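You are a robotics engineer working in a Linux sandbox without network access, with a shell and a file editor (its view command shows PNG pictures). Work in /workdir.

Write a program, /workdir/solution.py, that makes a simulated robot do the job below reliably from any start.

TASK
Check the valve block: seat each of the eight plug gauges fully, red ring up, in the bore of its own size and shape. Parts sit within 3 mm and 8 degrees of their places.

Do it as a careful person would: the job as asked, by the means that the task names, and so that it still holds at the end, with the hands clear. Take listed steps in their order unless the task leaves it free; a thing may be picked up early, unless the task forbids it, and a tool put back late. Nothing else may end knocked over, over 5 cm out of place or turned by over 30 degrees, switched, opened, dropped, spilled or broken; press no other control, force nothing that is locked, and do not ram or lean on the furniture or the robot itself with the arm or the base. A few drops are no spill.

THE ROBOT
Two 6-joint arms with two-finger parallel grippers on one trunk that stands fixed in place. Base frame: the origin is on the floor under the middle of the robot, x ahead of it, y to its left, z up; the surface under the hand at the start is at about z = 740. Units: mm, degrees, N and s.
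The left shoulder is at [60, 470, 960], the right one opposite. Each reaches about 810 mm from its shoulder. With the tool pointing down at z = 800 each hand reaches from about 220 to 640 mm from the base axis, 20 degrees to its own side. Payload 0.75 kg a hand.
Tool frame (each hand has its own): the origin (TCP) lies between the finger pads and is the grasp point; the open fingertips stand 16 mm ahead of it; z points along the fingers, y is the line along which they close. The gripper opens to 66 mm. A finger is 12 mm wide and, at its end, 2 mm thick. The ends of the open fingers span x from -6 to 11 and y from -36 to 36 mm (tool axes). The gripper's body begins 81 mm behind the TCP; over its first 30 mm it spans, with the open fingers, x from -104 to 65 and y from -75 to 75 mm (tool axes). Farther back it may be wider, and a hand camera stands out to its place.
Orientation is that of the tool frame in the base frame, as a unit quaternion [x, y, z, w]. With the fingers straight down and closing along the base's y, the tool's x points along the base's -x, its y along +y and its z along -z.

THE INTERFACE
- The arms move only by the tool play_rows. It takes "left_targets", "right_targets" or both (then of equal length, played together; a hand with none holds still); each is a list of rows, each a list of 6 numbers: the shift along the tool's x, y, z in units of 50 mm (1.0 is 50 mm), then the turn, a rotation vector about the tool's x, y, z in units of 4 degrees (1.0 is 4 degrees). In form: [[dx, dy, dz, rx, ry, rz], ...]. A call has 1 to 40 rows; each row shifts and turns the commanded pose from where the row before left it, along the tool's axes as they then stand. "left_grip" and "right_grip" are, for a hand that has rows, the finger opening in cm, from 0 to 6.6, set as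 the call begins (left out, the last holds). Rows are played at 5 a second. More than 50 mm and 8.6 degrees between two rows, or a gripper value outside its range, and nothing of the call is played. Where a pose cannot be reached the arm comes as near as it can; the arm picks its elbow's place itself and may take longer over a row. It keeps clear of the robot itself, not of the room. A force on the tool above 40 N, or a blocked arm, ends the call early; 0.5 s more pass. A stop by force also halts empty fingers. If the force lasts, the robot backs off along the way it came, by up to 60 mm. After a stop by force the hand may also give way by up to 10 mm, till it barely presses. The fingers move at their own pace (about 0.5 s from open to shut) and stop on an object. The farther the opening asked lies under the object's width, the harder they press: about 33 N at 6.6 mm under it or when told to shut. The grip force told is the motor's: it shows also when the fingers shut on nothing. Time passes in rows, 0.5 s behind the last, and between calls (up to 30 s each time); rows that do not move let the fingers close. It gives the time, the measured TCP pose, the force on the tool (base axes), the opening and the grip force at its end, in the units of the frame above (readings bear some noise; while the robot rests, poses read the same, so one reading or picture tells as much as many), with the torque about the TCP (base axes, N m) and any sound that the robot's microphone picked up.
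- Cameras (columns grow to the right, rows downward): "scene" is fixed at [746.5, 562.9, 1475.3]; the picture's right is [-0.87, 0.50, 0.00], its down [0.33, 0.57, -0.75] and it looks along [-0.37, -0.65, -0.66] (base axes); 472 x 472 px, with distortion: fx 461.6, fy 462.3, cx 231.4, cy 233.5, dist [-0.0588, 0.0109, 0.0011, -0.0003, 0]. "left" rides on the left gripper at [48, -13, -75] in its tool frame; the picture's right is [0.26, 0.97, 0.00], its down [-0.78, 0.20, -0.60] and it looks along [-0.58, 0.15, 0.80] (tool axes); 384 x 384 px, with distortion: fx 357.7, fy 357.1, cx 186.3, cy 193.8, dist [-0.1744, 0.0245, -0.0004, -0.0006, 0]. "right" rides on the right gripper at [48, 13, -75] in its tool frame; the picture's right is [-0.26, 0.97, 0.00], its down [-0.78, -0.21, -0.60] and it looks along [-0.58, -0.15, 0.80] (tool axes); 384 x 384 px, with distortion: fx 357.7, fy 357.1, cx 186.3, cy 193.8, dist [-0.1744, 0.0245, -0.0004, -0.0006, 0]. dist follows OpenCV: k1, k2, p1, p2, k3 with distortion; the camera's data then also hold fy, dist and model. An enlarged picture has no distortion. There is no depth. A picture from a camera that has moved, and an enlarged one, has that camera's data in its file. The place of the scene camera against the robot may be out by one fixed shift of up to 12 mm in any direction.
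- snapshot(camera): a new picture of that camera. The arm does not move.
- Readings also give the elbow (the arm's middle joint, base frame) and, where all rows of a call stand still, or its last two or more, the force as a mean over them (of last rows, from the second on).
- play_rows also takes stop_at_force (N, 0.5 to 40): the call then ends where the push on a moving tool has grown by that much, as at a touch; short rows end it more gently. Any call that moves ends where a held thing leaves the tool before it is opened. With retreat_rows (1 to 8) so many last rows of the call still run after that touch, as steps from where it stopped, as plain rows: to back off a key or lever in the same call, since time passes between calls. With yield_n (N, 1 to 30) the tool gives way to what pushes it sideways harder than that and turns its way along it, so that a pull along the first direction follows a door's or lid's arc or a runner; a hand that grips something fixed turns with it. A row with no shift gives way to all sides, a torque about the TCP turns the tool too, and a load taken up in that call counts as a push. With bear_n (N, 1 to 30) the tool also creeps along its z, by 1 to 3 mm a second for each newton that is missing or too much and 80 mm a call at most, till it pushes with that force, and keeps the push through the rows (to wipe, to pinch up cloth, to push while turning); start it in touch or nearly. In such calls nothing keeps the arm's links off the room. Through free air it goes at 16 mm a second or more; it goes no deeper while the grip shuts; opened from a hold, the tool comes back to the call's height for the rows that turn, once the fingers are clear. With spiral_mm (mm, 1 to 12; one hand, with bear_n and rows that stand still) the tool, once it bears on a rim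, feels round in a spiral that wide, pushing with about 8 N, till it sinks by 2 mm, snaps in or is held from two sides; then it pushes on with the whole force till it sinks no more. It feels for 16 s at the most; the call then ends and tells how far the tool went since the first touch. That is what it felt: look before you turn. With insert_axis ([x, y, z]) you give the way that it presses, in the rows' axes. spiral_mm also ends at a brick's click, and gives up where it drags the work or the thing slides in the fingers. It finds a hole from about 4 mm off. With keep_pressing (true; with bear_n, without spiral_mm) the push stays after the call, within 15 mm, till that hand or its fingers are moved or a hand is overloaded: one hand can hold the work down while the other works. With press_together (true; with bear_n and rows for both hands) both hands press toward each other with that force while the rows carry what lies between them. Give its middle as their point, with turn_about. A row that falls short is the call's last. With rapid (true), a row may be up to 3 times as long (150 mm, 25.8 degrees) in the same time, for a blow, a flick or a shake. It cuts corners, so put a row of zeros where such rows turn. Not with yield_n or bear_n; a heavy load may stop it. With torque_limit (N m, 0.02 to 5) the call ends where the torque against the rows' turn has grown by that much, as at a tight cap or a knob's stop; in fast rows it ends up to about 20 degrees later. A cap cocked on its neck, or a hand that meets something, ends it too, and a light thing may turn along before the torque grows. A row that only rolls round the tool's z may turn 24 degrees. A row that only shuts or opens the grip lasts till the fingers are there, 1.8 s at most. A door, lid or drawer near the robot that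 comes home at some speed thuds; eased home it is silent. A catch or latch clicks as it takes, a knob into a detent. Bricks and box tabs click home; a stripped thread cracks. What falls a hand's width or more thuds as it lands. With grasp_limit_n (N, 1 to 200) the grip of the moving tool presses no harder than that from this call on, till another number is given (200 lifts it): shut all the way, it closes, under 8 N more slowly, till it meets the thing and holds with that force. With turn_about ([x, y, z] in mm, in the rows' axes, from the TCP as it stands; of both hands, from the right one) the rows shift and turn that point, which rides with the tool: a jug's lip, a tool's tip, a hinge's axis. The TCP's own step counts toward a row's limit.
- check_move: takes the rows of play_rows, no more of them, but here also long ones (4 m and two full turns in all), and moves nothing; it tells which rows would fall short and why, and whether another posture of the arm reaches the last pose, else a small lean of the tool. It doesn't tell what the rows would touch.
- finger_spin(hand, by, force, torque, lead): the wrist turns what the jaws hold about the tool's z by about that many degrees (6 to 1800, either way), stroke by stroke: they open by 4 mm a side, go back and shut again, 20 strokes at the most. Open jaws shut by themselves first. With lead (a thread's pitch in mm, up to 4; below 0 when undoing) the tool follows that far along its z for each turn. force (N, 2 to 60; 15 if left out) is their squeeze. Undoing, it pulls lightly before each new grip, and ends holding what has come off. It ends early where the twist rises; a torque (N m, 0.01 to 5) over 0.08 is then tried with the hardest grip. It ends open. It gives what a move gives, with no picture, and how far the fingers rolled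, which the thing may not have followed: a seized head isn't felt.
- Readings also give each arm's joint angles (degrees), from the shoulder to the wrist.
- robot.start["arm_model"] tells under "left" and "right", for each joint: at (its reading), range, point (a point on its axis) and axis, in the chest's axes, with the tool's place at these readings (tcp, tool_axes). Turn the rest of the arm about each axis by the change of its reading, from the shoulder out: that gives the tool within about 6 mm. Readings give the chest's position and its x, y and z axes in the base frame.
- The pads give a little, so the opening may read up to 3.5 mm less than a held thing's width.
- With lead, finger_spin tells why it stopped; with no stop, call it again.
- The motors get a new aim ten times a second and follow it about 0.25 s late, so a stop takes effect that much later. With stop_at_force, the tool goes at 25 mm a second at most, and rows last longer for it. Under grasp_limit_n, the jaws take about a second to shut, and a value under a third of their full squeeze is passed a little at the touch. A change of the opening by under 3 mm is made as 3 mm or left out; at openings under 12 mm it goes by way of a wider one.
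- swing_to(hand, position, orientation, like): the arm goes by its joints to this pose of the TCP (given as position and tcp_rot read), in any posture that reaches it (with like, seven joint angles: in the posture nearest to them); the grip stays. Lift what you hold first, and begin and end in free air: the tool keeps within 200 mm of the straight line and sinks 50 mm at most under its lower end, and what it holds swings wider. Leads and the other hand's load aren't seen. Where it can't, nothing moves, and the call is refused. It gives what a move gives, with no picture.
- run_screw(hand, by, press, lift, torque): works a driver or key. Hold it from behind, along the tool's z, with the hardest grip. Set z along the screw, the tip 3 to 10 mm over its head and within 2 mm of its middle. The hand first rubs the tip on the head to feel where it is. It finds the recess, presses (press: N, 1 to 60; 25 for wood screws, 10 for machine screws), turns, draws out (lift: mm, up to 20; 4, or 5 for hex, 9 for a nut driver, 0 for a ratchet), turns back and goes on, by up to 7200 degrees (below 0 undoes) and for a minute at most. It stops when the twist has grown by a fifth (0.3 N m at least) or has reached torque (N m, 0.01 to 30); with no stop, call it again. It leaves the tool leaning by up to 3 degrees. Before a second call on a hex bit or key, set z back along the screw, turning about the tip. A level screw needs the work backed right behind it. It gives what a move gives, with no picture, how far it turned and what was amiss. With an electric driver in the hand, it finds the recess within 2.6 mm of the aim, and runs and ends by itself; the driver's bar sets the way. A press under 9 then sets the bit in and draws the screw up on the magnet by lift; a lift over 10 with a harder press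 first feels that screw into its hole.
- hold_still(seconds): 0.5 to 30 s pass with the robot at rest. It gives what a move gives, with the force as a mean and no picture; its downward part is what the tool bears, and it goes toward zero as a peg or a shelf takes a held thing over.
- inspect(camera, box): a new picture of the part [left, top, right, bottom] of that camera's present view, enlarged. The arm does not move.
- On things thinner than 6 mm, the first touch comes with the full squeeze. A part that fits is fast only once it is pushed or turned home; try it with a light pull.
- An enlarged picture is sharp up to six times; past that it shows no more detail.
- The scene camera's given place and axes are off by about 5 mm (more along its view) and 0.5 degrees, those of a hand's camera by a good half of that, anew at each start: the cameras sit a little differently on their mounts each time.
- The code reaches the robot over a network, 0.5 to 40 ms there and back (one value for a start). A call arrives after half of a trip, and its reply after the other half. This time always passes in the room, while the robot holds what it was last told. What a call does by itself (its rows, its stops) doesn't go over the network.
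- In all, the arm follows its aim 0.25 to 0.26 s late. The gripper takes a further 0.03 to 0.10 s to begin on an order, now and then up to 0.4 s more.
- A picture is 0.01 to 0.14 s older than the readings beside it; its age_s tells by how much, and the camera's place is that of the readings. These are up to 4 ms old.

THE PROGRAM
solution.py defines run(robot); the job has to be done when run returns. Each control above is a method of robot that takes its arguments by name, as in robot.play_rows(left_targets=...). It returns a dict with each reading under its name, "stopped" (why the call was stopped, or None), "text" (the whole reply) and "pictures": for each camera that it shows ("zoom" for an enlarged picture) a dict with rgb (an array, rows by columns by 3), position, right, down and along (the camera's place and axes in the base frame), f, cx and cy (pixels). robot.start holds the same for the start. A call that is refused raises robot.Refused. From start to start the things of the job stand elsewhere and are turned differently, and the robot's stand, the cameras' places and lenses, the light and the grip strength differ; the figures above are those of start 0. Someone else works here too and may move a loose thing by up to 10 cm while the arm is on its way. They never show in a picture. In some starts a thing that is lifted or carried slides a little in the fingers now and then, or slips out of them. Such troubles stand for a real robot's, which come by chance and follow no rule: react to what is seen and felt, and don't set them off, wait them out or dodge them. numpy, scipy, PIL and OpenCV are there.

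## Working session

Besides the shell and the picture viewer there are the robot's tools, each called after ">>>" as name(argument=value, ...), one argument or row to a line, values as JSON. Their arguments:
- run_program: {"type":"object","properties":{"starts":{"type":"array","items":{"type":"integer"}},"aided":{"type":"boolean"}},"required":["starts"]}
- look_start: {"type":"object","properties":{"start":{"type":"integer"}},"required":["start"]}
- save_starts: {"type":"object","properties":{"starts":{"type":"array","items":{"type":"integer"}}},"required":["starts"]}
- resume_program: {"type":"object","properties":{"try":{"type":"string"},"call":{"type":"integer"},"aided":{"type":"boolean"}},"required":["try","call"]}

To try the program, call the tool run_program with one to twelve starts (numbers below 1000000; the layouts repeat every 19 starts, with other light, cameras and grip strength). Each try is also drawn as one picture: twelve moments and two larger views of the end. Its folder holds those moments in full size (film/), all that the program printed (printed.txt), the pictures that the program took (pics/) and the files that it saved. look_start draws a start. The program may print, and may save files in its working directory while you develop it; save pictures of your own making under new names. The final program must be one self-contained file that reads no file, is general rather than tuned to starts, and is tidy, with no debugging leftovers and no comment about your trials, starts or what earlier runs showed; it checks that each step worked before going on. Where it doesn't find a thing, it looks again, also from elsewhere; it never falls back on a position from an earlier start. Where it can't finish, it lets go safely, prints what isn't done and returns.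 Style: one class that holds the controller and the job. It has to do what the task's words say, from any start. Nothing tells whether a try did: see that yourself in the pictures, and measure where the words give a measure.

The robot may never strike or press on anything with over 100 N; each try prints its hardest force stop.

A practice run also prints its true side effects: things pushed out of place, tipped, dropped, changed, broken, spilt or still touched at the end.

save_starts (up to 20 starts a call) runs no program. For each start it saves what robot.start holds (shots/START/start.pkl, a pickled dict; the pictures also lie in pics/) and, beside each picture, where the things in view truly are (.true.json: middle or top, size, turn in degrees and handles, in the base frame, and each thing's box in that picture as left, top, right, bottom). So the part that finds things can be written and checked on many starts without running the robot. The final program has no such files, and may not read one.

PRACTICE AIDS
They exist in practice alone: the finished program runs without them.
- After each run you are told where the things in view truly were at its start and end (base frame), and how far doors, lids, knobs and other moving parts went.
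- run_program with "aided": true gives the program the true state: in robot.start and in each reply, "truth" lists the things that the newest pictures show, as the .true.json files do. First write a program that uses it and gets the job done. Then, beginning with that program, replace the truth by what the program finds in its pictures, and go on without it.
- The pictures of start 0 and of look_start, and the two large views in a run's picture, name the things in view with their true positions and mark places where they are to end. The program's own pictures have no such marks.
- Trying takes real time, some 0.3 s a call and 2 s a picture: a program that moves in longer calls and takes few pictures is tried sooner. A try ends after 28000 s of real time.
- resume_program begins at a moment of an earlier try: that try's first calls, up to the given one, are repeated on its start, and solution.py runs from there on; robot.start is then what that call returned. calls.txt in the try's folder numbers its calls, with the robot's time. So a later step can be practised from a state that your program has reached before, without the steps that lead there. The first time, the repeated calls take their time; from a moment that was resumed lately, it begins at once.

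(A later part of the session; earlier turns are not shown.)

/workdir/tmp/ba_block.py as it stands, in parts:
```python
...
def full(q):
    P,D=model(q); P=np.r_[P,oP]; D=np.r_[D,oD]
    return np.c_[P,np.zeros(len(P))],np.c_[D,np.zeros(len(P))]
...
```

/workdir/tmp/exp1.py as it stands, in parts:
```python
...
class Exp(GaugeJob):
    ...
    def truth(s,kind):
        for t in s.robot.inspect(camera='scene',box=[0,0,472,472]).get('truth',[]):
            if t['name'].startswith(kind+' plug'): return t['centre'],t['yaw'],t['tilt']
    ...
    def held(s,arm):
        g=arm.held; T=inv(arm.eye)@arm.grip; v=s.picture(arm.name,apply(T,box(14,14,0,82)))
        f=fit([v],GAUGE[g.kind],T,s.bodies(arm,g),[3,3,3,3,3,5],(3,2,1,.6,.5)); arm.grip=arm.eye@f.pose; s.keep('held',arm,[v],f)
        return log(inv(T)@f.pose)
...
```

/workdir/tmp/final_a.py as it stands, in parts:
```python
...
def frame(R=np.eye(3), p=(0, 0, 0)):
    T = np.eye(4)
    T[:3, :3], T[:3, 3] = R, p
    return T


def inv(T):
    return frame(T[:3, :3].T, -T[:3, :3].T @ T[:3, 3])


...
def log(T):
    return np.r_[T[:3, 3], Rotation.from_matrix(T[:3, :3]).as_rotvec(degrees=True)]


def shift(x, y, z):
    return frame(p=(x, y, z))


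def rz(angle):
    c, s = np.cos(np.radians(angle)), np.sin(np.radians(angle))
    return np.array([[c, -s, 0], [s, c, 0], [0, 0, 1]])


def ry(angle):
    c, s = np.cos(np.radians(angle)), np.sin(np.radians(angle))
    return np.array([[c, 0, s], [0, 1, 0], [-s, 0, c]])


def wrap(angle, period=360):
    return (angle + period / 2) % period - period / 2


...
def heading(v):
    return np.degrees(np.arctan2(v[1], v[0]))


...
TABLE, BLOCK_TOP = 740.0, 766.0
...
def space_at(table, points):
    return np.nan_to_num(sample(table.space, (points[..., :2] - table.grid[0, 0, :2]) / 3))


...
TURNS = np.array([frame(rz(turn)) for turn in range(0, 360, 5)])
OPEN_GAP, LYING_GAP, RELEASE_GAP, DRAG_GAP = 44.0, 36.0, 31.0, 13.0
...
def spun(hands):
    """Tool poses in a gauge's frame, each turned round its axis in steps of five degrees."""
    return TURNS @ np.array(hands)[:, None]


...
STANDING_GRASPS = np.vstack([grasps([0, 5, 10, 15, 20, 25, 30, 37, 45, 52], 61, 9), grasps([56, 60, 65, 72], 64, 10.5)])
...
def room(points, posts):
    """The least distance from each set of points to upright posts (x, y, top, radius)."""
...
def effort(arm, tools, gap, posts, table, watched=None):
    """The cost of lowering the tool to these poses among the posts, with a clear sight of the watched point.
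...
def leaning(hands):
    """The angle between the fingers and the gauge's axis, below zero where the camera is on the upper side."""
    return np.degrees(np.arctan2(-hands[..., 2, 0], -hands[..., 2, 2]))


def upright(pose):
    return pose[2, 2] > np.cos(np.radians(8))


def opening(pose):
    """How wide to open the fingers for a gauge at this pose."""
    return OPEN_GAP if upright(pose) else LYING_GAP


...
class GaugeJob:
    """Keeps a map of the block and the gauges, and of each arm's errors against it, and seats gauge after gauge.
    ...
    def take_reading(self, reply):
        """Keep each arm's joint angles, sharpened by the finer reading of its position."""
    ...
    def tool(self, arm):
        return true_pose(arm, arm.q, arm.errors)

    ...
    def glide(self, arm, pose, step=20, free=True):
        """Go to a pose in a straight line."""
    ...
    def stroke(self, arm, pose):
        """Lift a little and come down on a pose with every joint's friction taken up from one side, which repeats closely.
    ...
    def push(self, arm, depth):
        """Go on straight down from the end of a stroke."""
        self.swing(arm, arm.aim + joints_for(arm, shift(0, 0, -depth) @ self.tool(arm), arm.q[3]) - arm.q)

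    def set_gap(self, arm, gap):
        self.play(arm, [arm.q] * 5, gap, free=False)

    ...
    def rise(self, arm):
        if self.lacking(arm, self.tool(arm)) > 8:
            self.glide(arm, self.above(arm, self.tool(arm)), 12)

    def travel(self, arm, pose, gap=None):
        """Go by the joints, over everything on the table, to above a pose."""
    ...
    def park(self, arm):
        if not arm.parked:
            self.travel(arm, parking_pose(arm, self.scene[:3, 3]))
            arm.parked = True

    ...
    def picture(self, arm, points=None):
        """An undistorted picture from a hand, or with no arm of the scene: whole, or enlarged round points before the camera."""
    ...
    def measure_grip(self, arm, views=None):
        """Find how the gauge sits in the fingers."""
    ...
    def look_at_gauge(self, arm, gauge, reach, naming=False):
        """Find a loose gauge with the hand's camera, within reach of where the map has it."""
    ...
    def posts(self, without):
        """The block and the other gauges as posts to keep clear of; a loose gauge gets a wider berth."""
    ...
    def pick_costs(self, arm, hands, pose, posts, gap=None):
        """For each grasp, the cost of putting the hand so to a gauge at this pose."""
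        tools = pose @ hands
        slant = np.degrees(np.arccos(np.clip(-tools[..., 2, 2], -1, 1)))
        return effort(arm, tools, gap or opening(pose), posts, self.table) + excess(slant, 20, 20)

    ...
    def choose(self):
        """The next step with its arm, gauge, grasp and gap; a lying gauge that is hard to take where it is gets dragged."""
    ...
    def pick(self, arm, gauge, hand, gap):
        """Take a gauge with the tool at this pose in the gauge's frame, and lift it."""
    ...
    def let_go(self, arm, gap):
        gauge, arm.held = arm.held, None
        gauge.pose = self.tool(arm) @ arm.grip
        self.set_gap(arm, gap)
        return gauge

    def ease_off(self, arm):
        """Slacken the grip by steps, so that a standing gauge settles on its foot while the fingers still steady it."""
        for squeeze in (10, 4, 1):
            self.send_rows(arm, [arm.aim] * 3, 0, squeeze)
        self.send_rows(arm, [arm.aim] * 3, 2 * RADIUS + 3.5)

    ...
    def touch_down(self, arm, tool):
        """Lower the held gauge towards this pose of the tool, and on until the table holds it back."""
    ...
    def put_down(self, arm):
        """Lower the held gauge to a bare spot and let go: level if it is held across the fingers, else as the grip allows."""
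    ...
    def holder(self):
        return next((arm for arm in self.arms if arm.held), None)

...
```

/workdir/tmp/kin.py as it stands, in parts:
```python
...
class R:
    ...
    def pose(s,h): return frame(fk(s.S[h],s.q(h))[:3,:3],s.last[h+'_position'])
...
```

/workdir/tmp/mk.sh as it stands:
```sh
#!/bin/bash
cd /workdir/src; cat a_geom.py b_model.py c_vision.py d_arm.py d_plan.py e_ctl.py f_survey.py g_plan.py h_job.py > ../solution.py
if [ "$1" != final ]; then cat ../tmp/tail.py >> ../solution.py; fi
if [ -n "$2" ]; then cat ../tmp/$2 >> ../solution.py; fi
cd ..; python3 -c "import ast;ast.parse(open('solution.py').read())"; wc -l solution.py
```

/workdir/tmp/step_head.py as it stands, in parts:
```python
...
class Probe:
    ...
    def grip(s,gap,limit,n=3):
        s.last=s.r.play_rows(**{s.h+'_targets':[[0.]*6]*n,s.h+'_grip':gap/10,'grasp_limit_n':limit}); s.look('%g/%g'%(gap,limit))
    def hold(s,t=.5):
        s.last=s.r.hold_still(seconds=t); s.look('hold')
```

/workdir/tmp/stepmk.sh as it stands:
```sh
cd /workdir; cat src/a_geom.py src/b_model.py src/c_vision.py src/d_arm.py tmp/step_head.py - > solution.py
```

>>> resume_program(
  try="055_start92",
  call=394,
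  aided=true,
)

```text
start 92: the program ran to its end; ended at 384 s after 3 calls; force stops 0; side effects: plug gauge half round is still touched; picture: runs/060_start92/film.png
truly, at the start (base frame, mm): square plug gauge middle [286.0, 273.0, 781.0], turned -125.0 degrees; small round plug gauge middle [533.0, 346.0, 781.0], turned -65.0 degrees; triangle plug gauge middle [598.0, 91.0, 781.0], turned -58.0 degrees; large round plug gauge middle [530.0, 148.0, 781.0], turned 25.0 degrees; medium round plug gauge middle [367.0, -124.0, 781.0], turned 117.0 degrees; flat plug gauge middle [330.0, 53.0, 781.0], turned -134.0 degrees; hexagon plug gauge middle [644.0, 179.0, 781.0], turned -79.0 degrees; half round plug gauge middle [626.0, 31.0, 781.0], turned 62.0 degrees; gauge holder middle [458.0, 243.0, 748.0], turned -90.0 degrees; valve block middle [448.0, 88.0, 753.0], turned -90.0 degrees; brown mailer right inner wall middle [390.0, 470.0, 741.0], turned to 0.0 degrees (shut 90.0, open 0.0); gauge block case middle [553.0, 428.0, 752.0], turned -4.0 degrees; brown mailer right wall top middle [390.0, 497.0, 741.0], turned to 0.0 degrees (shut 90.0, open 0.0); brown mailer right outer wall middle [390.0, 525.0, 741.0], turned to -0.0 degrees (shut 90.0, open 0.0); brown mailer right front ear middle [314.0, 531.0, 741.0], turned to -0.0 degrees (shut 90.0, open 0.0); brown mailer right back ear middle [465.0, 531.0, 741.0], turned to 0.0 degrees (shut 90.0, open 0.0)
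truly, at the end (base frame, mm): square plug gauge middle [471.0, 19.0, 789.0], turned 120.0 degrees; small round plug gauge middle [425.0, 65.0, 789.0], turned -113.0 degrees; triangle plug gauge middle [471.0, 157.0, 789.0], turned -50.0 degrees; large round plug gauge middle [425.0, 157.0, 789.0], turned 17.0 degrees; medium round plug gauge middle [471.0, 65.0, 789.0], turned 133.0 degrees; flat plug gauge middle [425.0, 111.0, 789.0], turned -35.0 degrees; hexagon plug gauge middle [425.0, 19.0, 789.0], turned -70.0 degrees; half round plug gauge middle [304.0, 172.0, 781.0], turned 175.0 degrees; valve block middle [448.0, 88.0, 753.0], turned -90.0 degrees; gauge holder middle [458.0, 243.0, 748.0], turned -90.0 degrees; gauge holder middle [458.0, -67.0, 748.0], turned -90.0 degrees; brown mailer right inner wall middle [390.0, 470.0, 741.0], turned to 0.0 degrees (shut 90.0, open 0.0); brown mailer right wall top middle [390.0, 497.0, 741.0], turned to 0.0 degrees (shut 90.0, open 0.0); gauge block case middle [553.0, 428.0, 752.0], turned -4.0 degrees; brown mailer right front ear middle [314.0, 531.0, 741.0], turned to -0.0 degrees (shut 90.0, open 0.0); brown mailer right outer wall middle [390.0, 525.0, 741.0], turned to -0.0 degrees (shut 90.0, open 0.0)
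truly, parts that move: brown mailer right inner wall turns from 90 (shut) to 0 (open) degrees: 0 at the start, 0 to 0 on the way, 0 at the end; brown mailer right wall top turns from 90 (shut) to 0 (open) degrees: 0 at the start, 0 to 0 on the way, 0 at the end; brown mailer right outer wall turns from 90 (shut) to 0 (open) degrees: -0 at the start, -0 to -0 on the way, -0 at the end; brown mailer right front ear turns from 90 (shut) to 0 (open) degrees: -0 at the start, -0 to -0 on the way, -0 at the end; brown mailer right back ear turns from 90 (shut) to 0 (open) degrees: 0 at the start, 0 to 0 on the way, 0 at the end
hand dir in gauge frame [-0.7  0.1 -0.7]
start  s0.77 foot [0. 0. 0.] tilt(x=round) [0. 0.] tcp [0. 0. 0.] F [-1.21 -2.49  5.03] gap 22.4 32.9 true [0]
[303.4, 173.7, 813.5] [-0.522, 0.758, 0.27, 0.282] [63.9, 43.5, 0.0, 84.4, -26.1, 91.2, 141.8]
hold   s0.77 foot [-0.03  0.01  0.01] tilt(x=round) [-0.01  0.  ] tcp [0. 0. 0.] F [-1.75 -2.69  4.19] gap 22.4 33.6 true [0]
[303.4, 173.7, 813.5]
```

```bash
cd /workdir/tmp; bash stepmk.sh <<'E'
def run(robot):
    p=Probe(robot,'left',45,180)
    p.grip(26.2,1); p.grip(48,1); p.hold()
E
```

```text
(no output)
```

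>>> resume_program(
  try="055_start92",
  call=397,
  aided=true,
)

```text
start 92: the program ran to its end; ended at 390 s after 6 calls; force stops 0; side effects: none; picture: runs/061_start92/film.png
truly, at the start (base frame, mm): square plug gauge middle [286.0, 273.0, 781.0], turned -125.0 degrees; small round plug gauge middle [533.0, 346.0, 781.0], turned -65.0 degrees; triangle plug gauge middle [598.0, 91.0, 781.0], turned -58.0 degrees; large round plug gauge middle [530.0, 148.0, 781.0], turned 25.0 degrees; medium round plug gauge middle [367.0, -124.0, 781.0], turned 117.0 degrees; flat plug gauge middle [330.0, 53.0, 781.0], turned -134.0 degrees; hexagon plug gauge middle [644.0, 179.0, 781.0], turned -79.0 degrees; half round plug gauge middle [626.0, 31.0, 781.0], turned 62.0 degrees; gauge holder middle [458.0, 243.0, 748.0], turned -90.0 degrees; valve block middle [448.0, 88.0, 753.0], turned -90.0 degrees; brown mailer right inner wall middle [390.0, 470.0, 741.0], turned to 0.0 degrees (shut 90.0, open 0.0); gauge block case middle [553.0, 428.0, 752.0], turned -4.0 degrees; brown mailer right wall top middle [390.0, 497.0, 741.0], turned to 0.0 degrees (shut 90.0, open 0.0); brown mailer right outer wall middle [390.0, 525.0, 741.0], turned to -0.0 degrees (shut 90.0, open 0.0); brown mailer right front ear middle [314.0, 531.0, 741.0], turned to -0.0 degrees (shut 90.0, open 0.0); brown mailer right back ear middle [465.0, 531.0, 741.0], turned to 0.0 degrees (shut 90.0, open 0.0)
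truly, at the end (base frame, mm): square plug gauge middle [471.0, 19.0, 789.0], turned 120.0 degrees; small round plug gauge middle [425.0, 65.0, 789.0], turned -113.0 degrees; triangle plug gauge middle [471.0, 157.0, 789.0], turned -50.0 degrees; large round plug gauge middle [425.0, 157.0, 789.0], turned 17.0 degrees; medium round plug gauge middle [471.0, 65.0, 789.0], turned 133.0 degrees; flat plug gauge middle [425.0, 111.0, 789.0], turned -35.0 degrees; hexagon plug gauge middle [425.0, 19.0, 789.0], turned -70.0 degrees; half round plug gauge middle [309.0, 235.0, 752.0], turned 175.0 degrees; valve block middle [448.0, 88.0, 753.0], turned -90.0 degrees; gauge holder middle [458.0, 243.0, 748.0], turned -90.0 degrees; gauge holder middle [458.0, -67.0, 748.0], turned -90.0 degrees; brown mailer right inner wall middle [390.0, 470.0, 741.0], turned to 0.0 degrees (shut 90.0, open 0.0); brown mailer right wall top middle [390.0, 497.0, 741.0], turned to 0.0 degrees (shut 90.0, open 0.0); gauge block case middle [553.0, 428.0, 752.0], turned -4.0 degrees; brown mailer right front ear middle [314.0, 531.0, 741.0], turned to -0.0 degrees (shut 90.0, open 0.0); brown mailer right outer wall middle [390.0, 525.0, 741.0], turned to -0.0 degrees (shut 90.0, open 0.0)
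truly, parts that move: brown mailer right inner wall turns from 90 (shut) to 0 (open) degrees: 0 at the start, 0 to 0 on the way, 0 at the end; brown mailer right wall top turns from 90 (shut) to 0 (open) degrees: 0 at the start, 0 to 0 on the way, 0 at the end; brown mailer right outer wall turns from 90 (shut) to 0 (open) degrees: -0 at the start, -0 to -0 on the way, -0 at the end; brown mailer right front ear turns from 90 (shut) to 0 (open) degrees: -0 at the start, -0 to -0 on the way, -0 at the end; brown mailer right back ear turns from 90 (shut) to 0 (open) degrees: 0 at the start, 0 to 0 on the way, 0 at the end
hand dir in gauge frame [-0.78  0.12 -0.61]
26.2/1 s0.84 foot [0. 0. 0.] tilt(x=round) [-0.  0.] tcp [0. 0. 0.] F [-3.82 -3.43  3.13] gap 26.0 0.4 true [7]
48/1   s0.16 foot [-5.18  2.98 -2.17] tilt(x=round) [-0.08  0.46] tcp [-0.05  0.39  0.05] F [ 0.2  -1.98  1.49] gap 48.0 0.1 true [90]
hold   s0.16 foot [-5.99  0.35 -2.41] tilt(x=round) [-0.35  3.94] tcp [-0.16  0.39 -0.04] F [-0.32 -0.97  1.85] gap 48.0 0.2 true [90]
```

>>> resume_program(
  try="055_start92",
  call=453,
  aided=true,
)

```text
start 92: the program ran to its end; ended at 444 s after 6 calls; force stops 0; side effects: none; picture: runs/062_start92/film.png
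truly, at the start (base frame, mm): square plug gauge middle [286.0, 273.0, 781.0], turned -125.0 degrees; small round plug gauge middle [533.0, 346.0, 781.0], turned -65.0 degrees; triangle plug gauge middle [598.0, 91.0, 781.0], turned -58.0 degrees; large round plug gauge middle [530.0, 148.0, 781.0], turned 25.0 degrees; medium round plug gauge middle [367.0, -124.0, 781.0], turned 117.0 degrees; flat plug gauge middle [330.0, 53.0, 781.0], turned -134.0 degrees; hexagon plug gauge middle [644.0, 179.0, 781.0], turned -79.0 degrees; half round plug gauge middle [626.0, 31.0, 781.0], turned 62.0 degrees; gauge holder middle [458.0, 243.0, 748.0], turned -90.0 degrees; valve block middle [448.0, 88.0, 753.0], turned -90.0 degrees; brown mailer right inner wall middle [390.0, 470.0, 741.0], turned to 0.0 degrees (shut 90.0, open 0.0); gauge block case middle [553.0, 428.0, 752.0], turned -4.0 degrees; brown mailer right wall top middle [390.0, 497.0, 741.0], turned to 0.0 degrees (shut 90.0, open 0.0); brown mailer right outer wall middle [390.0, 525.0, 741.0], turned to -0.0 degrees (shut 90.0, open 0.0); brown mailer right front ear middle [314.0, 531.0, 741.0], turned to -0.0 degrees (shut 90.0, open 0.0); brown mailer right back ear middle [465.0, 531.0, 741.0], turned to 0.0 degrees (shut 90.0, open 0.0)
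truly, at the end (base frame, mm): square plug gauge middle [471.0, 19.0, 789.0], turned 120.0 degrees; small round plug gauge middle [425.0, 65.0, 789.0], turned -113.0 degrees; triangle plug gauge middle [471.0, 157.0, 789.0], turned -50.0 degrees; large round plug gauge middle [425.0, 157.0, 789.0], turned 17.0 degrees; medium round plug gauge middle [471.0, 65.0, 789.0], turned 133.0 degrees; flat plug gauge middle [425.0, 111.0, 789.0], turned -35.0 degrees; hexagon plug gauge middle [425.0, 19.0, 789.0], turned -70.0 degrees; half round plug gauge middle [600.0, 305.0, 752.0], turned 68.0 degrees; gauge block case middle [553.0, 428.0, 752.0], turned -4.0 degrees; gauge holder middle [458.0, 243.0, 748.0], turned -90.0 degrees; brown mailer right inner wall middle [390.0, 470.0, 741.0], turned to 0.0 degrees (shut 90.0, open 0.0); brown mailer right wall top middle [390.0, 497.0, 741.0], turned to 0.0 degrees (shut 90.0, open 0.0); brown mailer right outer wall middle [390.0, 525.0, 741.0], turned to -0.0 degrees (shut 90.0, open 0.0); valve block middle [448.0, 88.0, 753.0], turned -90.0 degrees; brown mailer right front ear middle [314.0, 531.0, 741.0], turned to -0.0 degrees (shut 90.0, open 0.0); brown mailer back wall middle [467.0, 638.0, 741.0], turned to -0.0 degrees (shut 90.0, open 0.0)
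truly, parts that move: brown mailer right inner wall turns from 90 (shut) to 0 (open) degrees: 0 at the start, 0 to 0 on the way, 0 at the end; brown mailer right wall top turns from 90 (shut) to 0 (open) degrees: 0 at the start, 0 to 0 on the way, 0 at the end; brown mailer right outer wall turns from 90 (shut) to 0 (open) degrees: -0 at the start, -0 to -0 on the way, -0 at the end; brown mailer right front ear turns from 90 (shut) to 0 (open) degrees: -0 at the start, -0 to -0 on the way, -0 at the end; brown mailer right back ear turns from 90 (shut) to 0 (open) degrees: 0 at the start, 0 to 0 on the way, 0 at the end; brown mailer front wall turns from 90 (shut) to 0 (open) degrees: 0 at the start, 0 to 0 on the way, 0 at the end; brown mailer back wall turns from 90 (shut) to 0 (open) degrees: -0 at the start, -0 to -0 on the way, -0 at the end; brown mailer left back ear turns from 90 (shut) to 0 (open) degrees: 0 at the start, 0 to 0 on the way, 0 at the end
hand dir in gauge frame [-0.36  0.44 -0.82]
26.2/1 s0.13 foot [0. 0. 0.] tilt(x=round) [0. 0.] tcp [0. 0. 0.] F [ 0.55 -0.53  3.02] gap 26.8 0.0 true [90]
48/1   s0.05 foot [ 0.65  0.4  -0.26] tilt(x=round) [-1.08 -0.57] tcp [ 0.31  0.06 -0.2 ] F [ 2.04 -0.32  2.  ] gap 47.6 0.1 true [90]
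hold   s0.05 foot [-5.75  5.22 -3.83] tilt(x=round) [ 4.1  -3.62] tcp [ 0.31  0.06 -0.2 ] F [ 1.13 -0.51  2.39] gap 47.6 0.2 true [90]
```

```bash
cd /workdir/tmp; cat > tilt_test.py <<'E'

# ---- tilt window test
RNG=np.random.default_rng(int(time.time()*1000)%100000); CNT=[0]; RES=[]
def phi(h): return wrap(heading(h[:3,1])-90)   # hand's forward direction in the gauge's frame: 180 = flat side away from the hand
def true_tilt(s,arm):
    s.robot.truth.pop('half round',None); s.picture(arm); return s.robot.truth.get('half round',{}).get('tilt',90)
def release(s,arm,v):
    if v==1: s.ease_off(arm)
    return s.let_go(arm,OPEN_GAP+4)
def cases():
    return [(0.5,0)]+[(RNG.uniform(-2.5,4),int(RNG.integers(2))) for _ in range(7)]
_stand=GaugeJob.stand
def stand(s,arm,pose):
    if arm.held.kind!='half round' or abs(np.cos(np.radians(phi(inv(arm.grip)))))<.9: return _stand(s,arm,pose)
    bias=[0]
    def hand(height): return shift(0,0,height)@pose@frame(ry(bias[0]))@inv(arm.grip)
    def tip(): return log(inv(pose)@s.tool(arm)@arm.grip)
    s.travel(arm,hand(0)); s.glide(arm,hand(25)); s.measure_grip(arm); s.touch_down(arm,hand(0)); s.measure_grip(arm); table=tip()[2]
    ref=None; cs=cases()
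    for n,(bias[0],v) in enumerate(cs):
        for _ in range(3):
            s.stroke(arm,hand(table+2.5)); s.measure_grip(arm); s.push(arm,tip()[2]-table+1); s.measure_grip(arm)
            if abs(tip()[3])<1.5 and tip()[2]<table+1.2: break
        t=tip(); h=inv(arm.grip); tt_=true_tilt(s,arm); F=s.reading[arm.name+'_force']
        g=release(s,arm,v); s.take_reading(s.robot.hold_still(seconds=.6)); after=true_tilt(s,arm); CNT[0]+=1
        free=np.full(6,np.nan)
        if after<5:
            arm.held=g; arm.grip=inv(s.tool(arm))@g.pose; s.measure_grip(arm); free=tip(); arm.held=None; g.pose=s.tool(arm)@arm.grip
        RES.append(dict(series=id(cs)%100000+int(s.reading['t']*0),n=n,bias=bias[0],v=v,tip=t,free=free,true=tt_,after=after,lean=leaning(h),phi=phi(h),roll=arm.q[3],arm=arm.name,F=F,call=NP[0]+NP[1],table=table))
        pickle.dump(RES,open('res.pkl','wb'))
        if after>=5: raise RuntimeError('fell')
        if n<len(cs)-1:
            s.set_gap(arm,0); arm.held,arm.grip,g.pose=g,inv(s.tool(arm))@g.pose,None; s.measure_grip(arm)
    g.pose,g.doubt=frame(rz(heading(g.pose[:3,0])),[*g.pose[:2,3],TABLE]),[5,5,0,0,0,20]
    s.look_at_gauge(arm,g,5); s.rise(arm)
GaugeJob.stand=stand
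def advance(s):
    arm=s.holder()
    if CNT[0]>=45 or s.reading['t']>900: return True
    if arm:
        g=arm.held; s.park(s.arms[arm.side<0]); s.rise(arm); s.measure_grip(arm); hands=spun([inv(arm.grip)]); opts=[]
        for spot,t in s.spots:
            if room(spot[None,None],s.posts(g)[3:])[0]<30 or t>2: continue
            c=effort(arm,shift(*spot)@hands,OPEN_GAP,s.posts(g),s.table)[0]; rad=heading(spot-arm.shoulder)
            opts+=[(c[k]+RNG.uniform(0,6)+6*np.sin(np.radians(5*k-rad))**2-min(space_at(s.table,spot[None])[0],70)/10,shift(*spot)@TURNS[k]) for k in range(0,72,2) if c[k]<12]
        if not opts or abs(leaning(inv(arm.grip)))>75: return s.put_down(arm)
        return s.stand(arm,min(opts,key=lambda o:o[0])[1])
    g=[g for g in s.gauges if g.kind=='half round' or not upright(g.pose)]
    if not g: return True
    g=g[0]
    if upright(g.pose):
        hands=STANDING_GRASPS; c=np.array([s.pick_costs(a,hands,g.pose,s.posts(g)) for a in s.arms])
        ph=np.degrees(np.arctan2(hands[...,1,1],hands[...,0,1]))-90
        c=c+RNG.uniform(0,6,c.shape)+20*(leaning(hands)<35)+3*(leaning(hands)>58)+25*(np.abs(np.cos(np.radians(ph)))<.97)
    else:
        al=s.gauges; ch=None
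        for o in al: o.was,o.seated=o.seated,o is not g
        try: ch=s.choose()
        finally:
            for o in al: o.seated=o.was
        return ch[0](*ch[1:]) if ch else True
    if not np.isfinite(c.min()): return True
    i,j,k=np.unravel_index(c.argmin(),c.shape); return s.pick(s.arms[i],g,hands[j,k],opening(g.pose))
GaugeJob.advance=advance
_print=print
def print(*a,**k):
    if not str(a[0]).startswith('Looking'): _print(*a,**k)
E
./mk.sh dev tilt_test.py
```

```text
1755 solution.py
```

>>> run_program(
  starts=[92,86,88,90,91,94],
  aided=true,
)

```text
start 92: the program ran to its end; ended at 922 s after 1004 calls; force stops 0; side effects: none; picture: runs/063_start92/film.png
truly, at the start (base frame, mm): square plug gauge middle [286.0, 273.0, 781.0], turned -125.0 degrees; small round plug gauge middle [533.0, 346.0, 781.0], turned -65.0 degrees; triangle plug gauge middle [598.0, 91.0, 781.0], turned -58.0 degrees; large round plug gauge middle [530.0, 148.0, 781.0], turned 25.0 degrees; medium round plug gauge middle [367.0, -124.0, 781.0], turned 117.0 degrees; flat plug gauge middle [330.0, 53.0, 781.0], turned -134.0 degrees; hexagon plug gauge middle [644.0, 179.0, 781.0], turned -79.0 degrees; half round plug gauge middle [626.0, 31.0, 781.0], turned 62.0 degrees; gauge holder middle [458.0, 243.0, 748.0], turned -90.0 degrees; valve block middle [448.0, 88.0, 753.0], turned -90.0 degrees; brown mailer right inner wall middle [390.0, 470.0, 741.0], turned to 0.0 degrees (shut 90.0, open 0.0); gauge block case middle [553.0, 428.0, 752.0], turned -4.0 degrees; brown mailer right wall top middle [390.0, 497.0, 741.0], turned to 0.0 degrees (shut 90.0, open 0.0); brown mailer right outer wall middle [390.0, 525.0, 741.0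], turned to -0.0 degrees (shut 90.0, open 0.0); brown mailer right front ear middle [314.0, 531.0, 741.0], turned to -0.0 degrees (shut 90.0, open 0.0); brown mailer right back ear middle [465.0, 531.0, 741.0], turned to 0.0 degrees (shut 90.0, open 0.0)
truly, at the end (base frame, mm): square plug gauge middle [286.0, 273.0, 781.0], turned -125.0 degrees; small round plug gauge middle [533.0, 346.0, 781.0], turned -65.0 degrees; triangle plug gauge middle [600.0, 89.0, 781.0], turned -57.0 degrees; large round plug gauge middle [531.0, 148.0, 781.0], turned 24.0 degrees; medium round plug gauge middle [367.0, -124.0, 781.0], turned 117.0 degrees; flat plug gauge middle [330.0, 53.0, 781.0], turned -134.0 degrees; hexagon plug gauge middle [644.0, 179.0, 781.0], turned -79.0 degrees; half round plug gauge middle [545.0, 109.0, 752.0], turned -129.0 degrees; brown mailer right front ear middle [314.0, 531.0, 741.0], turned to -0.0 degrees (shut 90.0, open 0.0); brown mailer front wall middle [313.0, 638.0, 741.0], turned to 0.0 degrees (shut 90.0, open 0.0); brown mailer right outer wall middle [390.0, 525.0, 741.0], turned to -0.0 degrees (shut 90.0, open 0.0); brown mailer right wall top middle [390.0, 497.0, 741.0], turned to 0.0 degrees (shut 90.0, open 0.0); brown mailer middle [390.0, 638.0, 741.0], turned -90.0 degrees; brown mailer right inner wall middle [390.0, 470.0, 741.0], turned to 0.0 degrees (shut 90.0, open 0.0); brown mailer right back ear middle [465.0, 531.0, 741.0], turned to 0.0 degrees (shut 90.0, open 0.0); brown mailer back wall middle [467.0, 638.0, 741.0], turned to -0.0 degrees (shut 90.0, open 0.0)
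truly, parts that move: brown mailer right inner wall turns from 90 (shut) to 0 (open) degrees: 0 at the start, 0 to 0 on the way, 0 at the end; brown mailer right wall top turns from 90 (shut) to 0 (open) degrees: 0 at the start, 0 to 0 on the way, 0 at the end; brown mailer right outer wall turns from 90 (shut) to 0 (open) degrees: -0 at the start, -0 to -0 on the way, -0 at the end; brown mailer right front ear turns from 90 (shut) to 0 (open) degrees: -0 at the start, -0 to -0 on the way, -0 at the end; brown mailer right back ear turns from 90 (shut) to 0 (open) degrees: 0 at the start, 0 to 0 on the way, 0 at the end; brown mailer front wall turns from 90 (shut) to 0 (open) degrees: 0 at the start, 0 to 0 on the way, 0 at the end; brown mailer back wall turns from 90 (shut) to 0 (open) degrees: -0 at the start, -0 to -0 on the way, -0 at the end; brown mailer right lid wing turns from 90 (shut) to 0 (open) degrees: 0 at the start, 0 to 0 on the way, 0 at the end
Not seated: triangle, half round, medium round, square, large round, flat, small round, hexagon
END t=922 c=1004 pictures 464 cpu 78

start 86: the program ran to its end; ended at 934 s after 1035 calls; force stops 0; side effects: none; picture: runs/063_start86/film.png
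truly, at the start (base frame, mm): square plug gauge middle [464.0, 103.0, 781.0], turned 14.0 degrees; small round plug gauge middle [298.0, -111.0, 781.0], turned 150.0 degrees; triangle plug gauge middle [564.0, -160.0, 781.0], turned -151.0 degrees; large round plug gauge middle [308.0, -5.0, 781.0], turned -23.0 degrees; medium round plug gauge middle [395.0, -315.0, 781.0], turned 163.0 degrees; flat plug gauge middle [531.0, -75.0, 781.0], turned 76.0 degrees; hexagon plug gauge middle [346.0, -146.0, 781.0], turned 76.0 degrees; half round plug gauge middle [633.0, -289.0, 781.0], turned -164.0 degrees; gauge holder middle [458.0, 43.0, 748.0], turned -90.0 degrees; gauge holder middle [458.0, -267.0, 748.0], turned -90.0 degrees; valve block middle [448.0, -112.0, 753.0], turned -90.0 degrees; brown mailer right inner wall middle [390.0, 270.0, 741.0], turned to 0.0 degrees (shut 90.0, open 0.0); brown mailer right wall top middle [390.0, 297.0, 741.0], turned to 0.0 degrees (shut 90.0, open 0.0); gauge block case middle [553.0, 228.0, 752.0], turned -4.0 degrees; brown mailer right outer wall middle [390.0, 325.0, 741.0], turned to -0.0 degrees (shut 90.0, open 0.0); brown mailer right front ear middle [314.0, 330.0, 741.0], turned to -0.0 degrees (shut 90.0, open 0.0)
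truly, at the end (base frame, mm): square plug gauge middle [464.0, 103.0, 781.0], turned 14.0 degrees; small round plug gauge middle [298.0, -111.0, 781.0], turned 150.0 degrees; triangle plug gauge middle [564.0, -160.0, 781.0], turned -151.0 degrees; large round plug gauge middle [308.0, -5.0, 781.0], turned -23.0 degrees; medium round plug gauge middle [396.0, -318.0, 781.0], turned 160.0 degrees; flat plug gauge middle [531.0, -75.0, 781.0], turned 76.0 degrees; hexagon plug gauge middle [346.0, -146.0, 781.0], turned 76.0 degrees; half round plug gauge middle [623.0, -206.0, 781.0], turned 119.0 degrees; brown mailer front wall middle [313.0, 438.0, 741.0], turned to 0.0 degrees (shut 90.0, open 0.0); brown mailer middle [390.0, 438.0, 741.0], turned -90.0 degrees; brown mailer back wall middle [467.0, 438.0, 741.0], turned to -0.0 degrees (shut 90.0, open 0.0); brown mailer right front ear middle [314.0, 330.0, 741.0], turned to -0.0 degrees (shut 90.0, open 0.0); brown mailer right outer wall middle [390.0, 325.0, 741.0], turned to -0.0 degrees (shut 90.0, open 0.0); brown mailer lid middle [542.0, 438.0, 741.0], turned to -0.0 degrees (shut 90.0, open 0.0); brown mailer right wall top middle [390.0, 297.0, 741.0], turned to 0.0 degrees (shut 90.0, open 0.0); brown mailer right back ear middle [466.0, 330.0, 741.0], turned to 0.0 degrees (shut 90.0, open 0.0)
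truly, parts that move: brown mailer right inner wall turns from 90 (shut) to 0 (open) degrees: 0 at the start, 0 to 0 on the way, 0 at the end; brown mailer right wall top turns from 90 (shut) to 0 (open) degrees: 0 at the start, 0 to 0 on the way, 0 at the end; brown mailer right outer wall turns from 90 (shut) to 0 (open) degrees: -0 at the start, -0 to -0 on the way, -0 at the end; brown mailer right front ear turns from 90 (shut) to 0 (open) degrees: -0 at the start, -0 to -0 on the way, -0 at the end; brown mailer front wall turns from 90 (shut) to 0 (open) degrees: 0 at the start, 0 to 0 on the way, 0 at the end; brown mailer back wall turns from 90 (shut) to 0 (open) degrees: -0 at the start, -0 to -0 on the way, -0 at the end; brown mailer lid turns from 90 (shut) to 0 (open) degrees: -0 at the start, -0 to -0 on the way, -0 at the end; brown mailer right back ear turns from 90 (shut) to 0 (open) degrees: 0 at the start, 0 to 0 on the way, 0 at the end
Not seated: triangle, half round, medium round, square, large round, flat, small round, hexagon
END t=931 c=1035 pictures 516 cpu 99

start 88: the program ran to its end; ended at 938 s after 1014 calls; force stops 0; side effects: none; picture: runs/063_start88/film.png
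truly, at the start (base frame, mm): square plug gauge middle [371.0, 258.0, 781.0], turned 59.0 degrees; small round plug gauge middle [550.0, -14.0, 781.0], turned 92.0 degrees; triangle plug gauge middle [340.0, 6.0, 781.0], turned 82.0 degrees; large round plug gauge middle [591.0, 297.0, 781.0], turned 173.0 degrees; medium round plug gauge middle [616.0, 94.0, 781.0], turned -29.0 degrees; flat plug gauge middle [610.0, 38.0, 781.0], turned -81.0 degrees; hexagon plug gauge middle [325.0, -47.0, 781.0], turned 47.0 degrees; half round plug gauge middle [303.0, 147.0, 781.0], turned -123.0 degrees; gauge holder middle [458.0, 193.0, 748.0], turned -90.0 degrees; valve block middle [448.0, 38.0, 753.0], turned -90.0 degrees; brown mailer right inner wall middle [390.0, 420.0, 741.0], turned to 0.0 degrees (shut 90.0, open 0.0); brown mailer right wall top middle [390.0, 447.0, 741.0], turned to 0.0 degrees (shut 90.0, open 0.0); gauge block case middle [553.0, 378.0, 752.0], turned -4.0 degrees; gauge holder middle [458.0, -117.0, 748.0], turned -90.0 degrees; brown mailer right outer wall middle [390.0, 475.0, 741.0], turned to -0.0 degrees (shut 90.0, open 0.0); brown mailer right front ear middle [314.0, 480.0, 741.0], turned to -0.0 degrees (shut 90.0, open 0.0)
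truly, at the end (base frame, mm): square plug gauge middle [371.0, 258.0, 781.0], turned 59.0 degrees; small round plug gauge middle [550.0, -14.0, 781.0], turned 92.0 degrees; triangle plug gauge middle [340.0, 6.0, 781.0], turned 82.0 degrees; large round plug gauge middle [591.0, 297.0, 781.0], turned 173.0 degrees; medium round plug gauge middle [618.0, 94.0, 781.0], turned -28.0 degrees; flat plug gauge middle [297.0, 195.0, 781.0], turned 33.0 degrees; hexagon plug gauge middle [325.0, -47.0, 781.0], turned 47.0 degrees; half round plug gauge middle [554.0, 111.0, 781.0], turned -16.0 degrees; brown mailer front wall middle [313.0, 588.0, 741.0], turned to 0.0 degrees (shut 90.0, open 0.0); brown mailer middle [390.0, 588.0, 741.0], turned -90.0 degrees; brown mailer right front ear middle [314.0, 480.0, 741.0], turned to -0.0 degrees (shut 90.0, open 0.0); brown mailer left front ear middle [314.0, 696.0, 741.0], turned to -0.0 degrees (shut 90.0, open 0.0); brown mailer right outer wall middle [390.0, 475.0, 741.0], turned to -0.0 degrees (shut 90.0, open 0.0); brown mailer left outer wall middle [390.0, 701.0, 741.0], turned to -0.0 degrees (shut 90.0, open 0.0); brown mailer right wall top middle [390.0, 447.0, 741.0], turned to 0.0 degrees (shut 90.0, open 0.0); brown mailer back wall middle [467.0, 588.0, 741.0], turned to -0.0 degrees (shut 90.0, open 0.0)
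truly, parts that move: brown mailer right inner wall turns from 90 (shut) to 0 (open) degrees: 0 at the start, 0 to 0 on the way, 0 at the end; brown mailer right wall top turns from 90 (shut) to 0 (open) degrees: 0 at the start, 0 to 0 on the way, 0 at the end; brown mailer right outer wall turns from 90 (shut) to 0 (open) degrees: -0 at the start, -0 to -0 on the way, -0 at the end; brown mailer right front ear turns from 90 (shut) to 0 (open) degrees: -0 at the start, -0 to -0 on the way, -0 at the end; brown mailer front wall turns from 90 (shut) to 0 (open) degrees: 0 at the start, 0 to 0 on the way, 0 at the end; brown mailer left front ear turns from 90 (shut) to 0 (open) degrees: -0 at the start, -0 to -0 on the way, -0 at the end; brown mailer back wall turns from 90 (shut) to 0 (open) degrees: -0 at the start, -0 to -0 on the way, -0 at the end; brown mailer left outer wall turns from 90 (shut) to 0 (open) degrees: -0 at the start, -0 to -0 on the way, -0 at the end
Not seated: triangle, half round, medium round, square, large round, flat, small round, hexagon
END t=936 c=1014 pictures 504 cpu 100

start 90: the program ran to its end; ended at 921 s after 1084 calls; force stops 0; side effects: none; picture: runs/063_start90/film.png
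truly, at the start (base frame, mm): square plug gauge middle [281.0, -90.0, 781.0], turned 97.0 degrees; small round plug gauge middle [348.0, 234.0, 781.0], turned -174.0 degrees; triangle plug gauge middle [610.0, 131.0, 781.0], turned 39.0 degrees; large round plug gauge middle [489.0, -13.0, 781.0], turned -174.0 degrees; medium round plug gauge middle [281.0, 16.0, 781.0], turned 41.0 degrees; flat plug gauge middle [618.0, -64.0, 781.0], turned -161.0 degrees; hexagon plug gauge middle [269.0, -226.0, 781.0], turned -147.0 degrees; half round plug gauge middle [561.0, 47.0, 781.0], turned 60.0 degrees; gauge holder middle [408.0, -167.0, 748.0], turned -90.0 degrees; valve block middle [398.0, -12.0, 753.0], turned -90.0 degrees; gauge holder middle [408.0, 143.0, 748.0], turned -90.0 degrees; brown mailer right inner wall middle [340.0, 370.0, 741.0], turned to 0.0 degrees (shut 90.0, open 0.0); vee block middle [713.0, -122.0, 757.0], turned -97.0 degrees
truly, at the end (base frame, mm): square plug gauge middle [281.0, -90.0, 781.0], turned 97.0 degrees; small round plug gauge middle [348.0, 234.0, 781.0], turned -174.0 degrees; triangle plug gauge middle [610.0, 131.0, 781.0], turned 39.0 degrees; large round plug gauge middle [489.0, -13.0, 781.0], turned -174.0 degrees; medium round plug gauge middle [281.0, 16.0, 781.0], turned 41.0 degrees; flat plug gauge middle [618.0, -64.0, 781.0], turned -161.0 degrees; hexagon plug gauge middle [269.0, -226.0, 781.0], turned -147.0 degrees; half round plug gauge middle [564.0, 46.0, 752.0], turned -124.0 degrees; brown mailer middle [340.0, 538.0, 741.0], turned -90.0 degrees; brown mailer right front ear middle [264.0, 431.0, 741.0], turned to -0.0 degrees (shut 90.0, open 0.0); brown mailer right outer wall middle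 [340.0, 425.0, 741.0], turned to -0.0 degrees (shut 90.0, open 0.0); brown mailer right wall top middle [340.0, 397.0, 741.0], turned to 0.0 degrees (shut 90.0, open 0.0); brown mailer lid middle [492.0, 538.0, 741.0], turned to -0.0 degrees (shut 90.0, open 0.0); brown mailer right inner wall middle [340.0, 370.0, 741.0], turned to 0.0 degrees (shut 90.0, open 0.0); brown mailer right lid wing middle [493.0, 444.0, 741.0], turned to 0.0 degrees (shut 90.0, open 0.0); brown mailer tuck flap middle [564.0, 538.0, 741.0], turned to -0.0 degrees (shut 90.0, open 0.0)
truly, parts that move: brown mailer right inner wall turns from 90 (shut) to 0 (open) degrees: 0 at the start, 0 to 0 on the way, 0 at the end; brown mailer right front ear turns from 90 (shut) to 0 (open) degrees: -0 at the start, -0 to -0 on the way, -0 at the end; brown mailer right outer wall turns from 90 (shut) to 0 (open) degrees: -0 at the start, -0 to -0 on the way, -0 at the end; brown mailer right wall top turns from 90 (shut) to 0 (open) degrees: 0 at the start, 0 to 0 on the way, 0 at the end; brown mailer lid turns from 90 (shut) to 0 (open) degrees: -0 at the start, -0 to -0 on the way, -0 at the end; brown mailer right lid wing turns from 90 (shut) to 0 (open) degrees: 0 at the start, 0 to 0 on the way, 0 at the end; brown mailer tuck flap turns from 90 (shut) to 0 (open) degrees: -0 at the start, -0 to -0 on the way, -0 at the end; brown mailer right back ear turns from 90 (shut) to 0 (open) degrees: 0 at the start, 0 to 0 on the way, 0 at the end
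Not seated: triangle, half round, medium round, square, large round, flat, small round, hexagon
END t=918 c=1084 pictures 505 cpu 86

start 91: the program ran to its end; ended at 227 s after 260 calls; force stops 0; side effects: none; picture: runs/063_start91/film.png
truly, at the start (base frame, mm): square plug gauge middle [545.0, 161.0, 781.0], turned -93.0 degrees; small round plug gauge middle [625.0, 190.0, 781.0], turned 82.0 degrees; triangle plug gauge middle [325.0, 2.0, 781.0], turned -72.0 degrees; large round plug gauge middle [350.0, 141.0, 781.0], turned -178.0 degrees; medium round plug gauge middle [347.0, 58.0, 781.0], turned -31.0 degrees; flat plug gauge middle [291.0, -67.0, 781.0], turned -121.0 degrees; hexagon plug gauge middle [640.0, 120.0, 781.0], turned 100.0 degrees; half round plug gauge middle [500.0, -122.0, 781.0], turned -66.0 degrees; gauge holder middle [458.0, -67.0, 748.0], turned -90.0 degrees; gauge holder middle [458.0, 243.0, 748.0], turned -90.0 degrees; valve block middle [448.0, 88.0, 753.0], turned -90.0 degrees; brown mailer right inner wall middle [390.0, 470.0, 741.0], turned to 0.0 degrees (shut 90.0, open 0.0); gauge block case middle [553.0, 428.0, 752.0], turned -4.0 degrees; brown mailer right wall top middle [390.0, 497.0, 741.0], turned to 0.0 degrees (shut 90.0, open 0.0); brown mailer right outer wall middle [390.0, 525.0, 741.0], turned to -0.0 degrees (shut 90.0, open 0.0); brown mailer right front ear middle [314.0, 530.0, 741.0], turned to -0.0 degrees (shut 90.0, open 0.0)
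truly, at the end (base frame, mm): square plug gauge middle [545.0, 161.0, 781.0], turned -93.0 degrees; small round plug gauge middle [625.0, 190.0, 781.0], turned 82.0 degrees; triangle plug gauge middle [325.0, 2.0, 781.0], turned -72.0 degrees; large round plug gauge middle [350.0, 141.0, 781.0], turned -178.0 degrees; medium round plug gauge middle [347.0, 58.0, 781.0], turned -31.0 degrees; flat plug gauge middle [291.0, -67.0, 781.0], turned -121.0 degrees; hexagon plug gauge middle [640.0, 120.0, 781.0], turned 100.0 degrees; half round plug gauge middle [656.0, 44.0, 752.0], turned 130.0 degrees; brown mailer right front ear middle [314.0, 530.0, 741.0], turned to -0.0 degrees (shut 90.0, open 0.0); brown mailer right outer wall middle [390.0, 525.0, 741.0], turned to -0.0 degrees (shut 90.0, open 0.0); brown mailer right wall top middle [390.0, 497.0, 741.0], turned to 0.0 degrees (shut 90.0, open 0.0); brown mailer right inner wall middle [390.0, 470.0, 741.0], turned to 0.0 degrees (shut 90.0, open 0.0); brown mailer middle [390.0, 638.0, 741.0], turned -90.0 degrees; brown mailer right back ear middle [466.0, 530.0, 741.0], turned to 0.0 degrees (shut 90.0, open 0.0); brown mailer back wall middle [467.0, 638.0, 741.0], turned to -0.0 degrees (shut 90.0, open 0.0); brown mailer right lid wing middle [544.0, 543.0, 741.0], turned to 0.0 degrees (shut 90.0, open 0.0)
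truly, parts that move: brown mailer right inner wall turns from 90 (shut) to 0 (open) degrees: 0 at the start, 0 to 0 on the way, 0 at the end; brown mailer right wall top turns from 90 (shut) to 0 (open) degrees: 0 at the start, 0 to 0 on the way, 0 at the end; brown mailer right outer wall turns from 90 (shut) to 0 (open) degrees: -0 at the start, -0 to -0 on the way, -0 at the end; brown mailer right front ear turns from 90 (shut) to 0 (open) degrees: -0 at the start, -0 to -0 on the way, -0 at the end; brown mailer right back ear turns from 90 (shut) to 0 (open) degrees: 0 at the start, 0 to 0 on the way, 0 at the end; brown mailer back wall turns from 90 (shut) to 0 (open) degrees: -0 at the start, -0 to -0 on the way, -0 at the end; brown mailer right lid wing turns from 90 (shut) to 0 (open) degrees: 0 at the start, 0 to 0 on the way, 0 at the end
Not seated: triangle, half round, medium round, square, large round, flat, small round, hexagon
END t=224 c=260 pictures 135 cpu 25

start 94: the program ran to its end; ended at 634 s after 690 calls; force stops 0; side effects: none; picture: runs/063_start94/film.png
truly, at the start (base frame, mm): square plug gauge middle [472.0, 194.0, 781.0], turned -57.0 degrees; small round plug gauge middle [640.0, 25.0, 781.0], turned 45.0 degrees; triangle plug gauge middle [509.0, 1.0, 781.0], turned 177.0 degrees; large round plug gauge middle [574.0, 58.0, 781.0], turned -172.0 degrees; medium round plug gauge middle [265.0, -138.0, 781.0], turned -14.0 degrees; flat plug gauge middle [626.0, -165.0, 781.0], turned 158.0 degrees; hexagon plug gauge middle [508.0, -123.0, 781.0], turned -64.0 degrees; half round plug gauge middle [484.0, -59.0, 781.0], turned 50.0 degrees; gauge holder middle [408.0, 93.0, 748.0], turned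 -90.0 degrees; gauge holder middle [408.0, -217.0, 748.0], turned -90.0 degrees; valve block middle [398.0, -62.0, 753.0], turned -90.0 degrees; gauge block case middle [503.0, 278.0, 752.0], turned -4.0 degrees; brown mailer right inner wall middle [340.0, 320.0, 741.0], turned to 0.0 degrees (shut 90.0, open 0.0); brown mailer right wall top middle [340.0, 347.0, 741.0], turned to 0.0 degrees (shut 90.0, open 0.0); brown mailer right outer wall middle [340.0, 375.0, 741.0], turned to -0.0 degrees (shut 90.0, open 0.0); brown mailer right back ear middle [416.0, 381.0, 741.0], turned to 0.0 degrees (shut 90.0, open 0.0)
truly, at the end (base frame, mm): square plug gauge middle [472.0, 194.0, 781.0], turned -57.0 degrees; small round plug gauge middle [640.0, 25.0, 781.0], turned 45.0 degrees; triangle plug gauge middle [513.0, 4.0, 781.0], turned -170.0 degrees; large round plug gauge middle [574.0, 58.0, 781.0], turned -172.0 degrees; medium round plug gauge middle [265.0, -138.0, 781.0], turned -14.0 degrees; flat plug gauge middle [626.0, -165.0, 781.0], turned 158.0 degrees; hexagon plug gauge middle [508.0, -123.0, 781.0], turned -64.0 degrees; half round plug gauge middle [518.0, -28.0, 751.0], turned 40.0 degrees; brown mailer front wall middle [263.0, 488.0, 741.0], turned to 0.0 degrees (shut 90.0, open 0.0); brown mailer middle [340.0, 488.0, 741.0], turned -90.0 degrees; brown mailer back wall middle [417.0, 488.0, 741.0], turned to -0.0 degrees (shut 90.0, open 0.0); brown mailer right front ear middle [264.0, 381.0, 741.0], turned to -0.0 degrees (shut 90.0, open 0.0); brown mailer right outer wall middle [340.0, 375.0, 741.0], turned to -0.0 degrees (shut 90.0, open 0.0); brown mailer lid middle [492.0, 488.0, 741.0], turned to -0.0 degrees (shut 90.0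, open 0.0); brown mailer right back ear middle [416.0, 381.0, 741.0], turned to 0.0 degrees (shut 90.0, open 0.0); brown mailer right wall top middle [340.0, 347.0, 741.0], turned to 0.0 degrees (shut 90.0, open 0.0)
truly, parts that move: brown mailer right inner wall turns from 90 (shut) to 0 (open) degrees: 0 at the start, 0 to 0 on the way, 0 at the end; brown mailer right wall top turns from 90 (shut) to 0 (open) degrees: 0 at the start, 0 to 0 on the way, 0 at the end; brown mailer right outer wall turns from 90 (shut) to 0 (open) degrees: -0 at the start, -0 to -0 on the way, -0 at the end; brown mailer right back ear turns from 90 (shut) to 0 (open) degrees: 0 at the start, 0 to 0 on the way, 0 at the end; brown mailer front wall turns from 90 (shut) to 0 (open) degrees: 0 at the start, 0 to 0 on the way, 0 at the end; brown mailer back wall turns from 90 (shut) to 0 (open) degrees: -0 at the start, -0 to -0 on the way, -0 at the end; brown mailer right front ear turns from 90 (shut) to 0 (open) degrees: -0 at the start, -0 to -0 on the way, -0 at the end; brown mailer lid turns from 90 (shut) to 0 (open) degrees: -0 at the start, -0 to -0 on the way, -0 at the end
Not seated: triangle, half round, medium round, square, large round, flat, small round, hexagon
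END t=634 c=690 pictures 334 cpu 64
```

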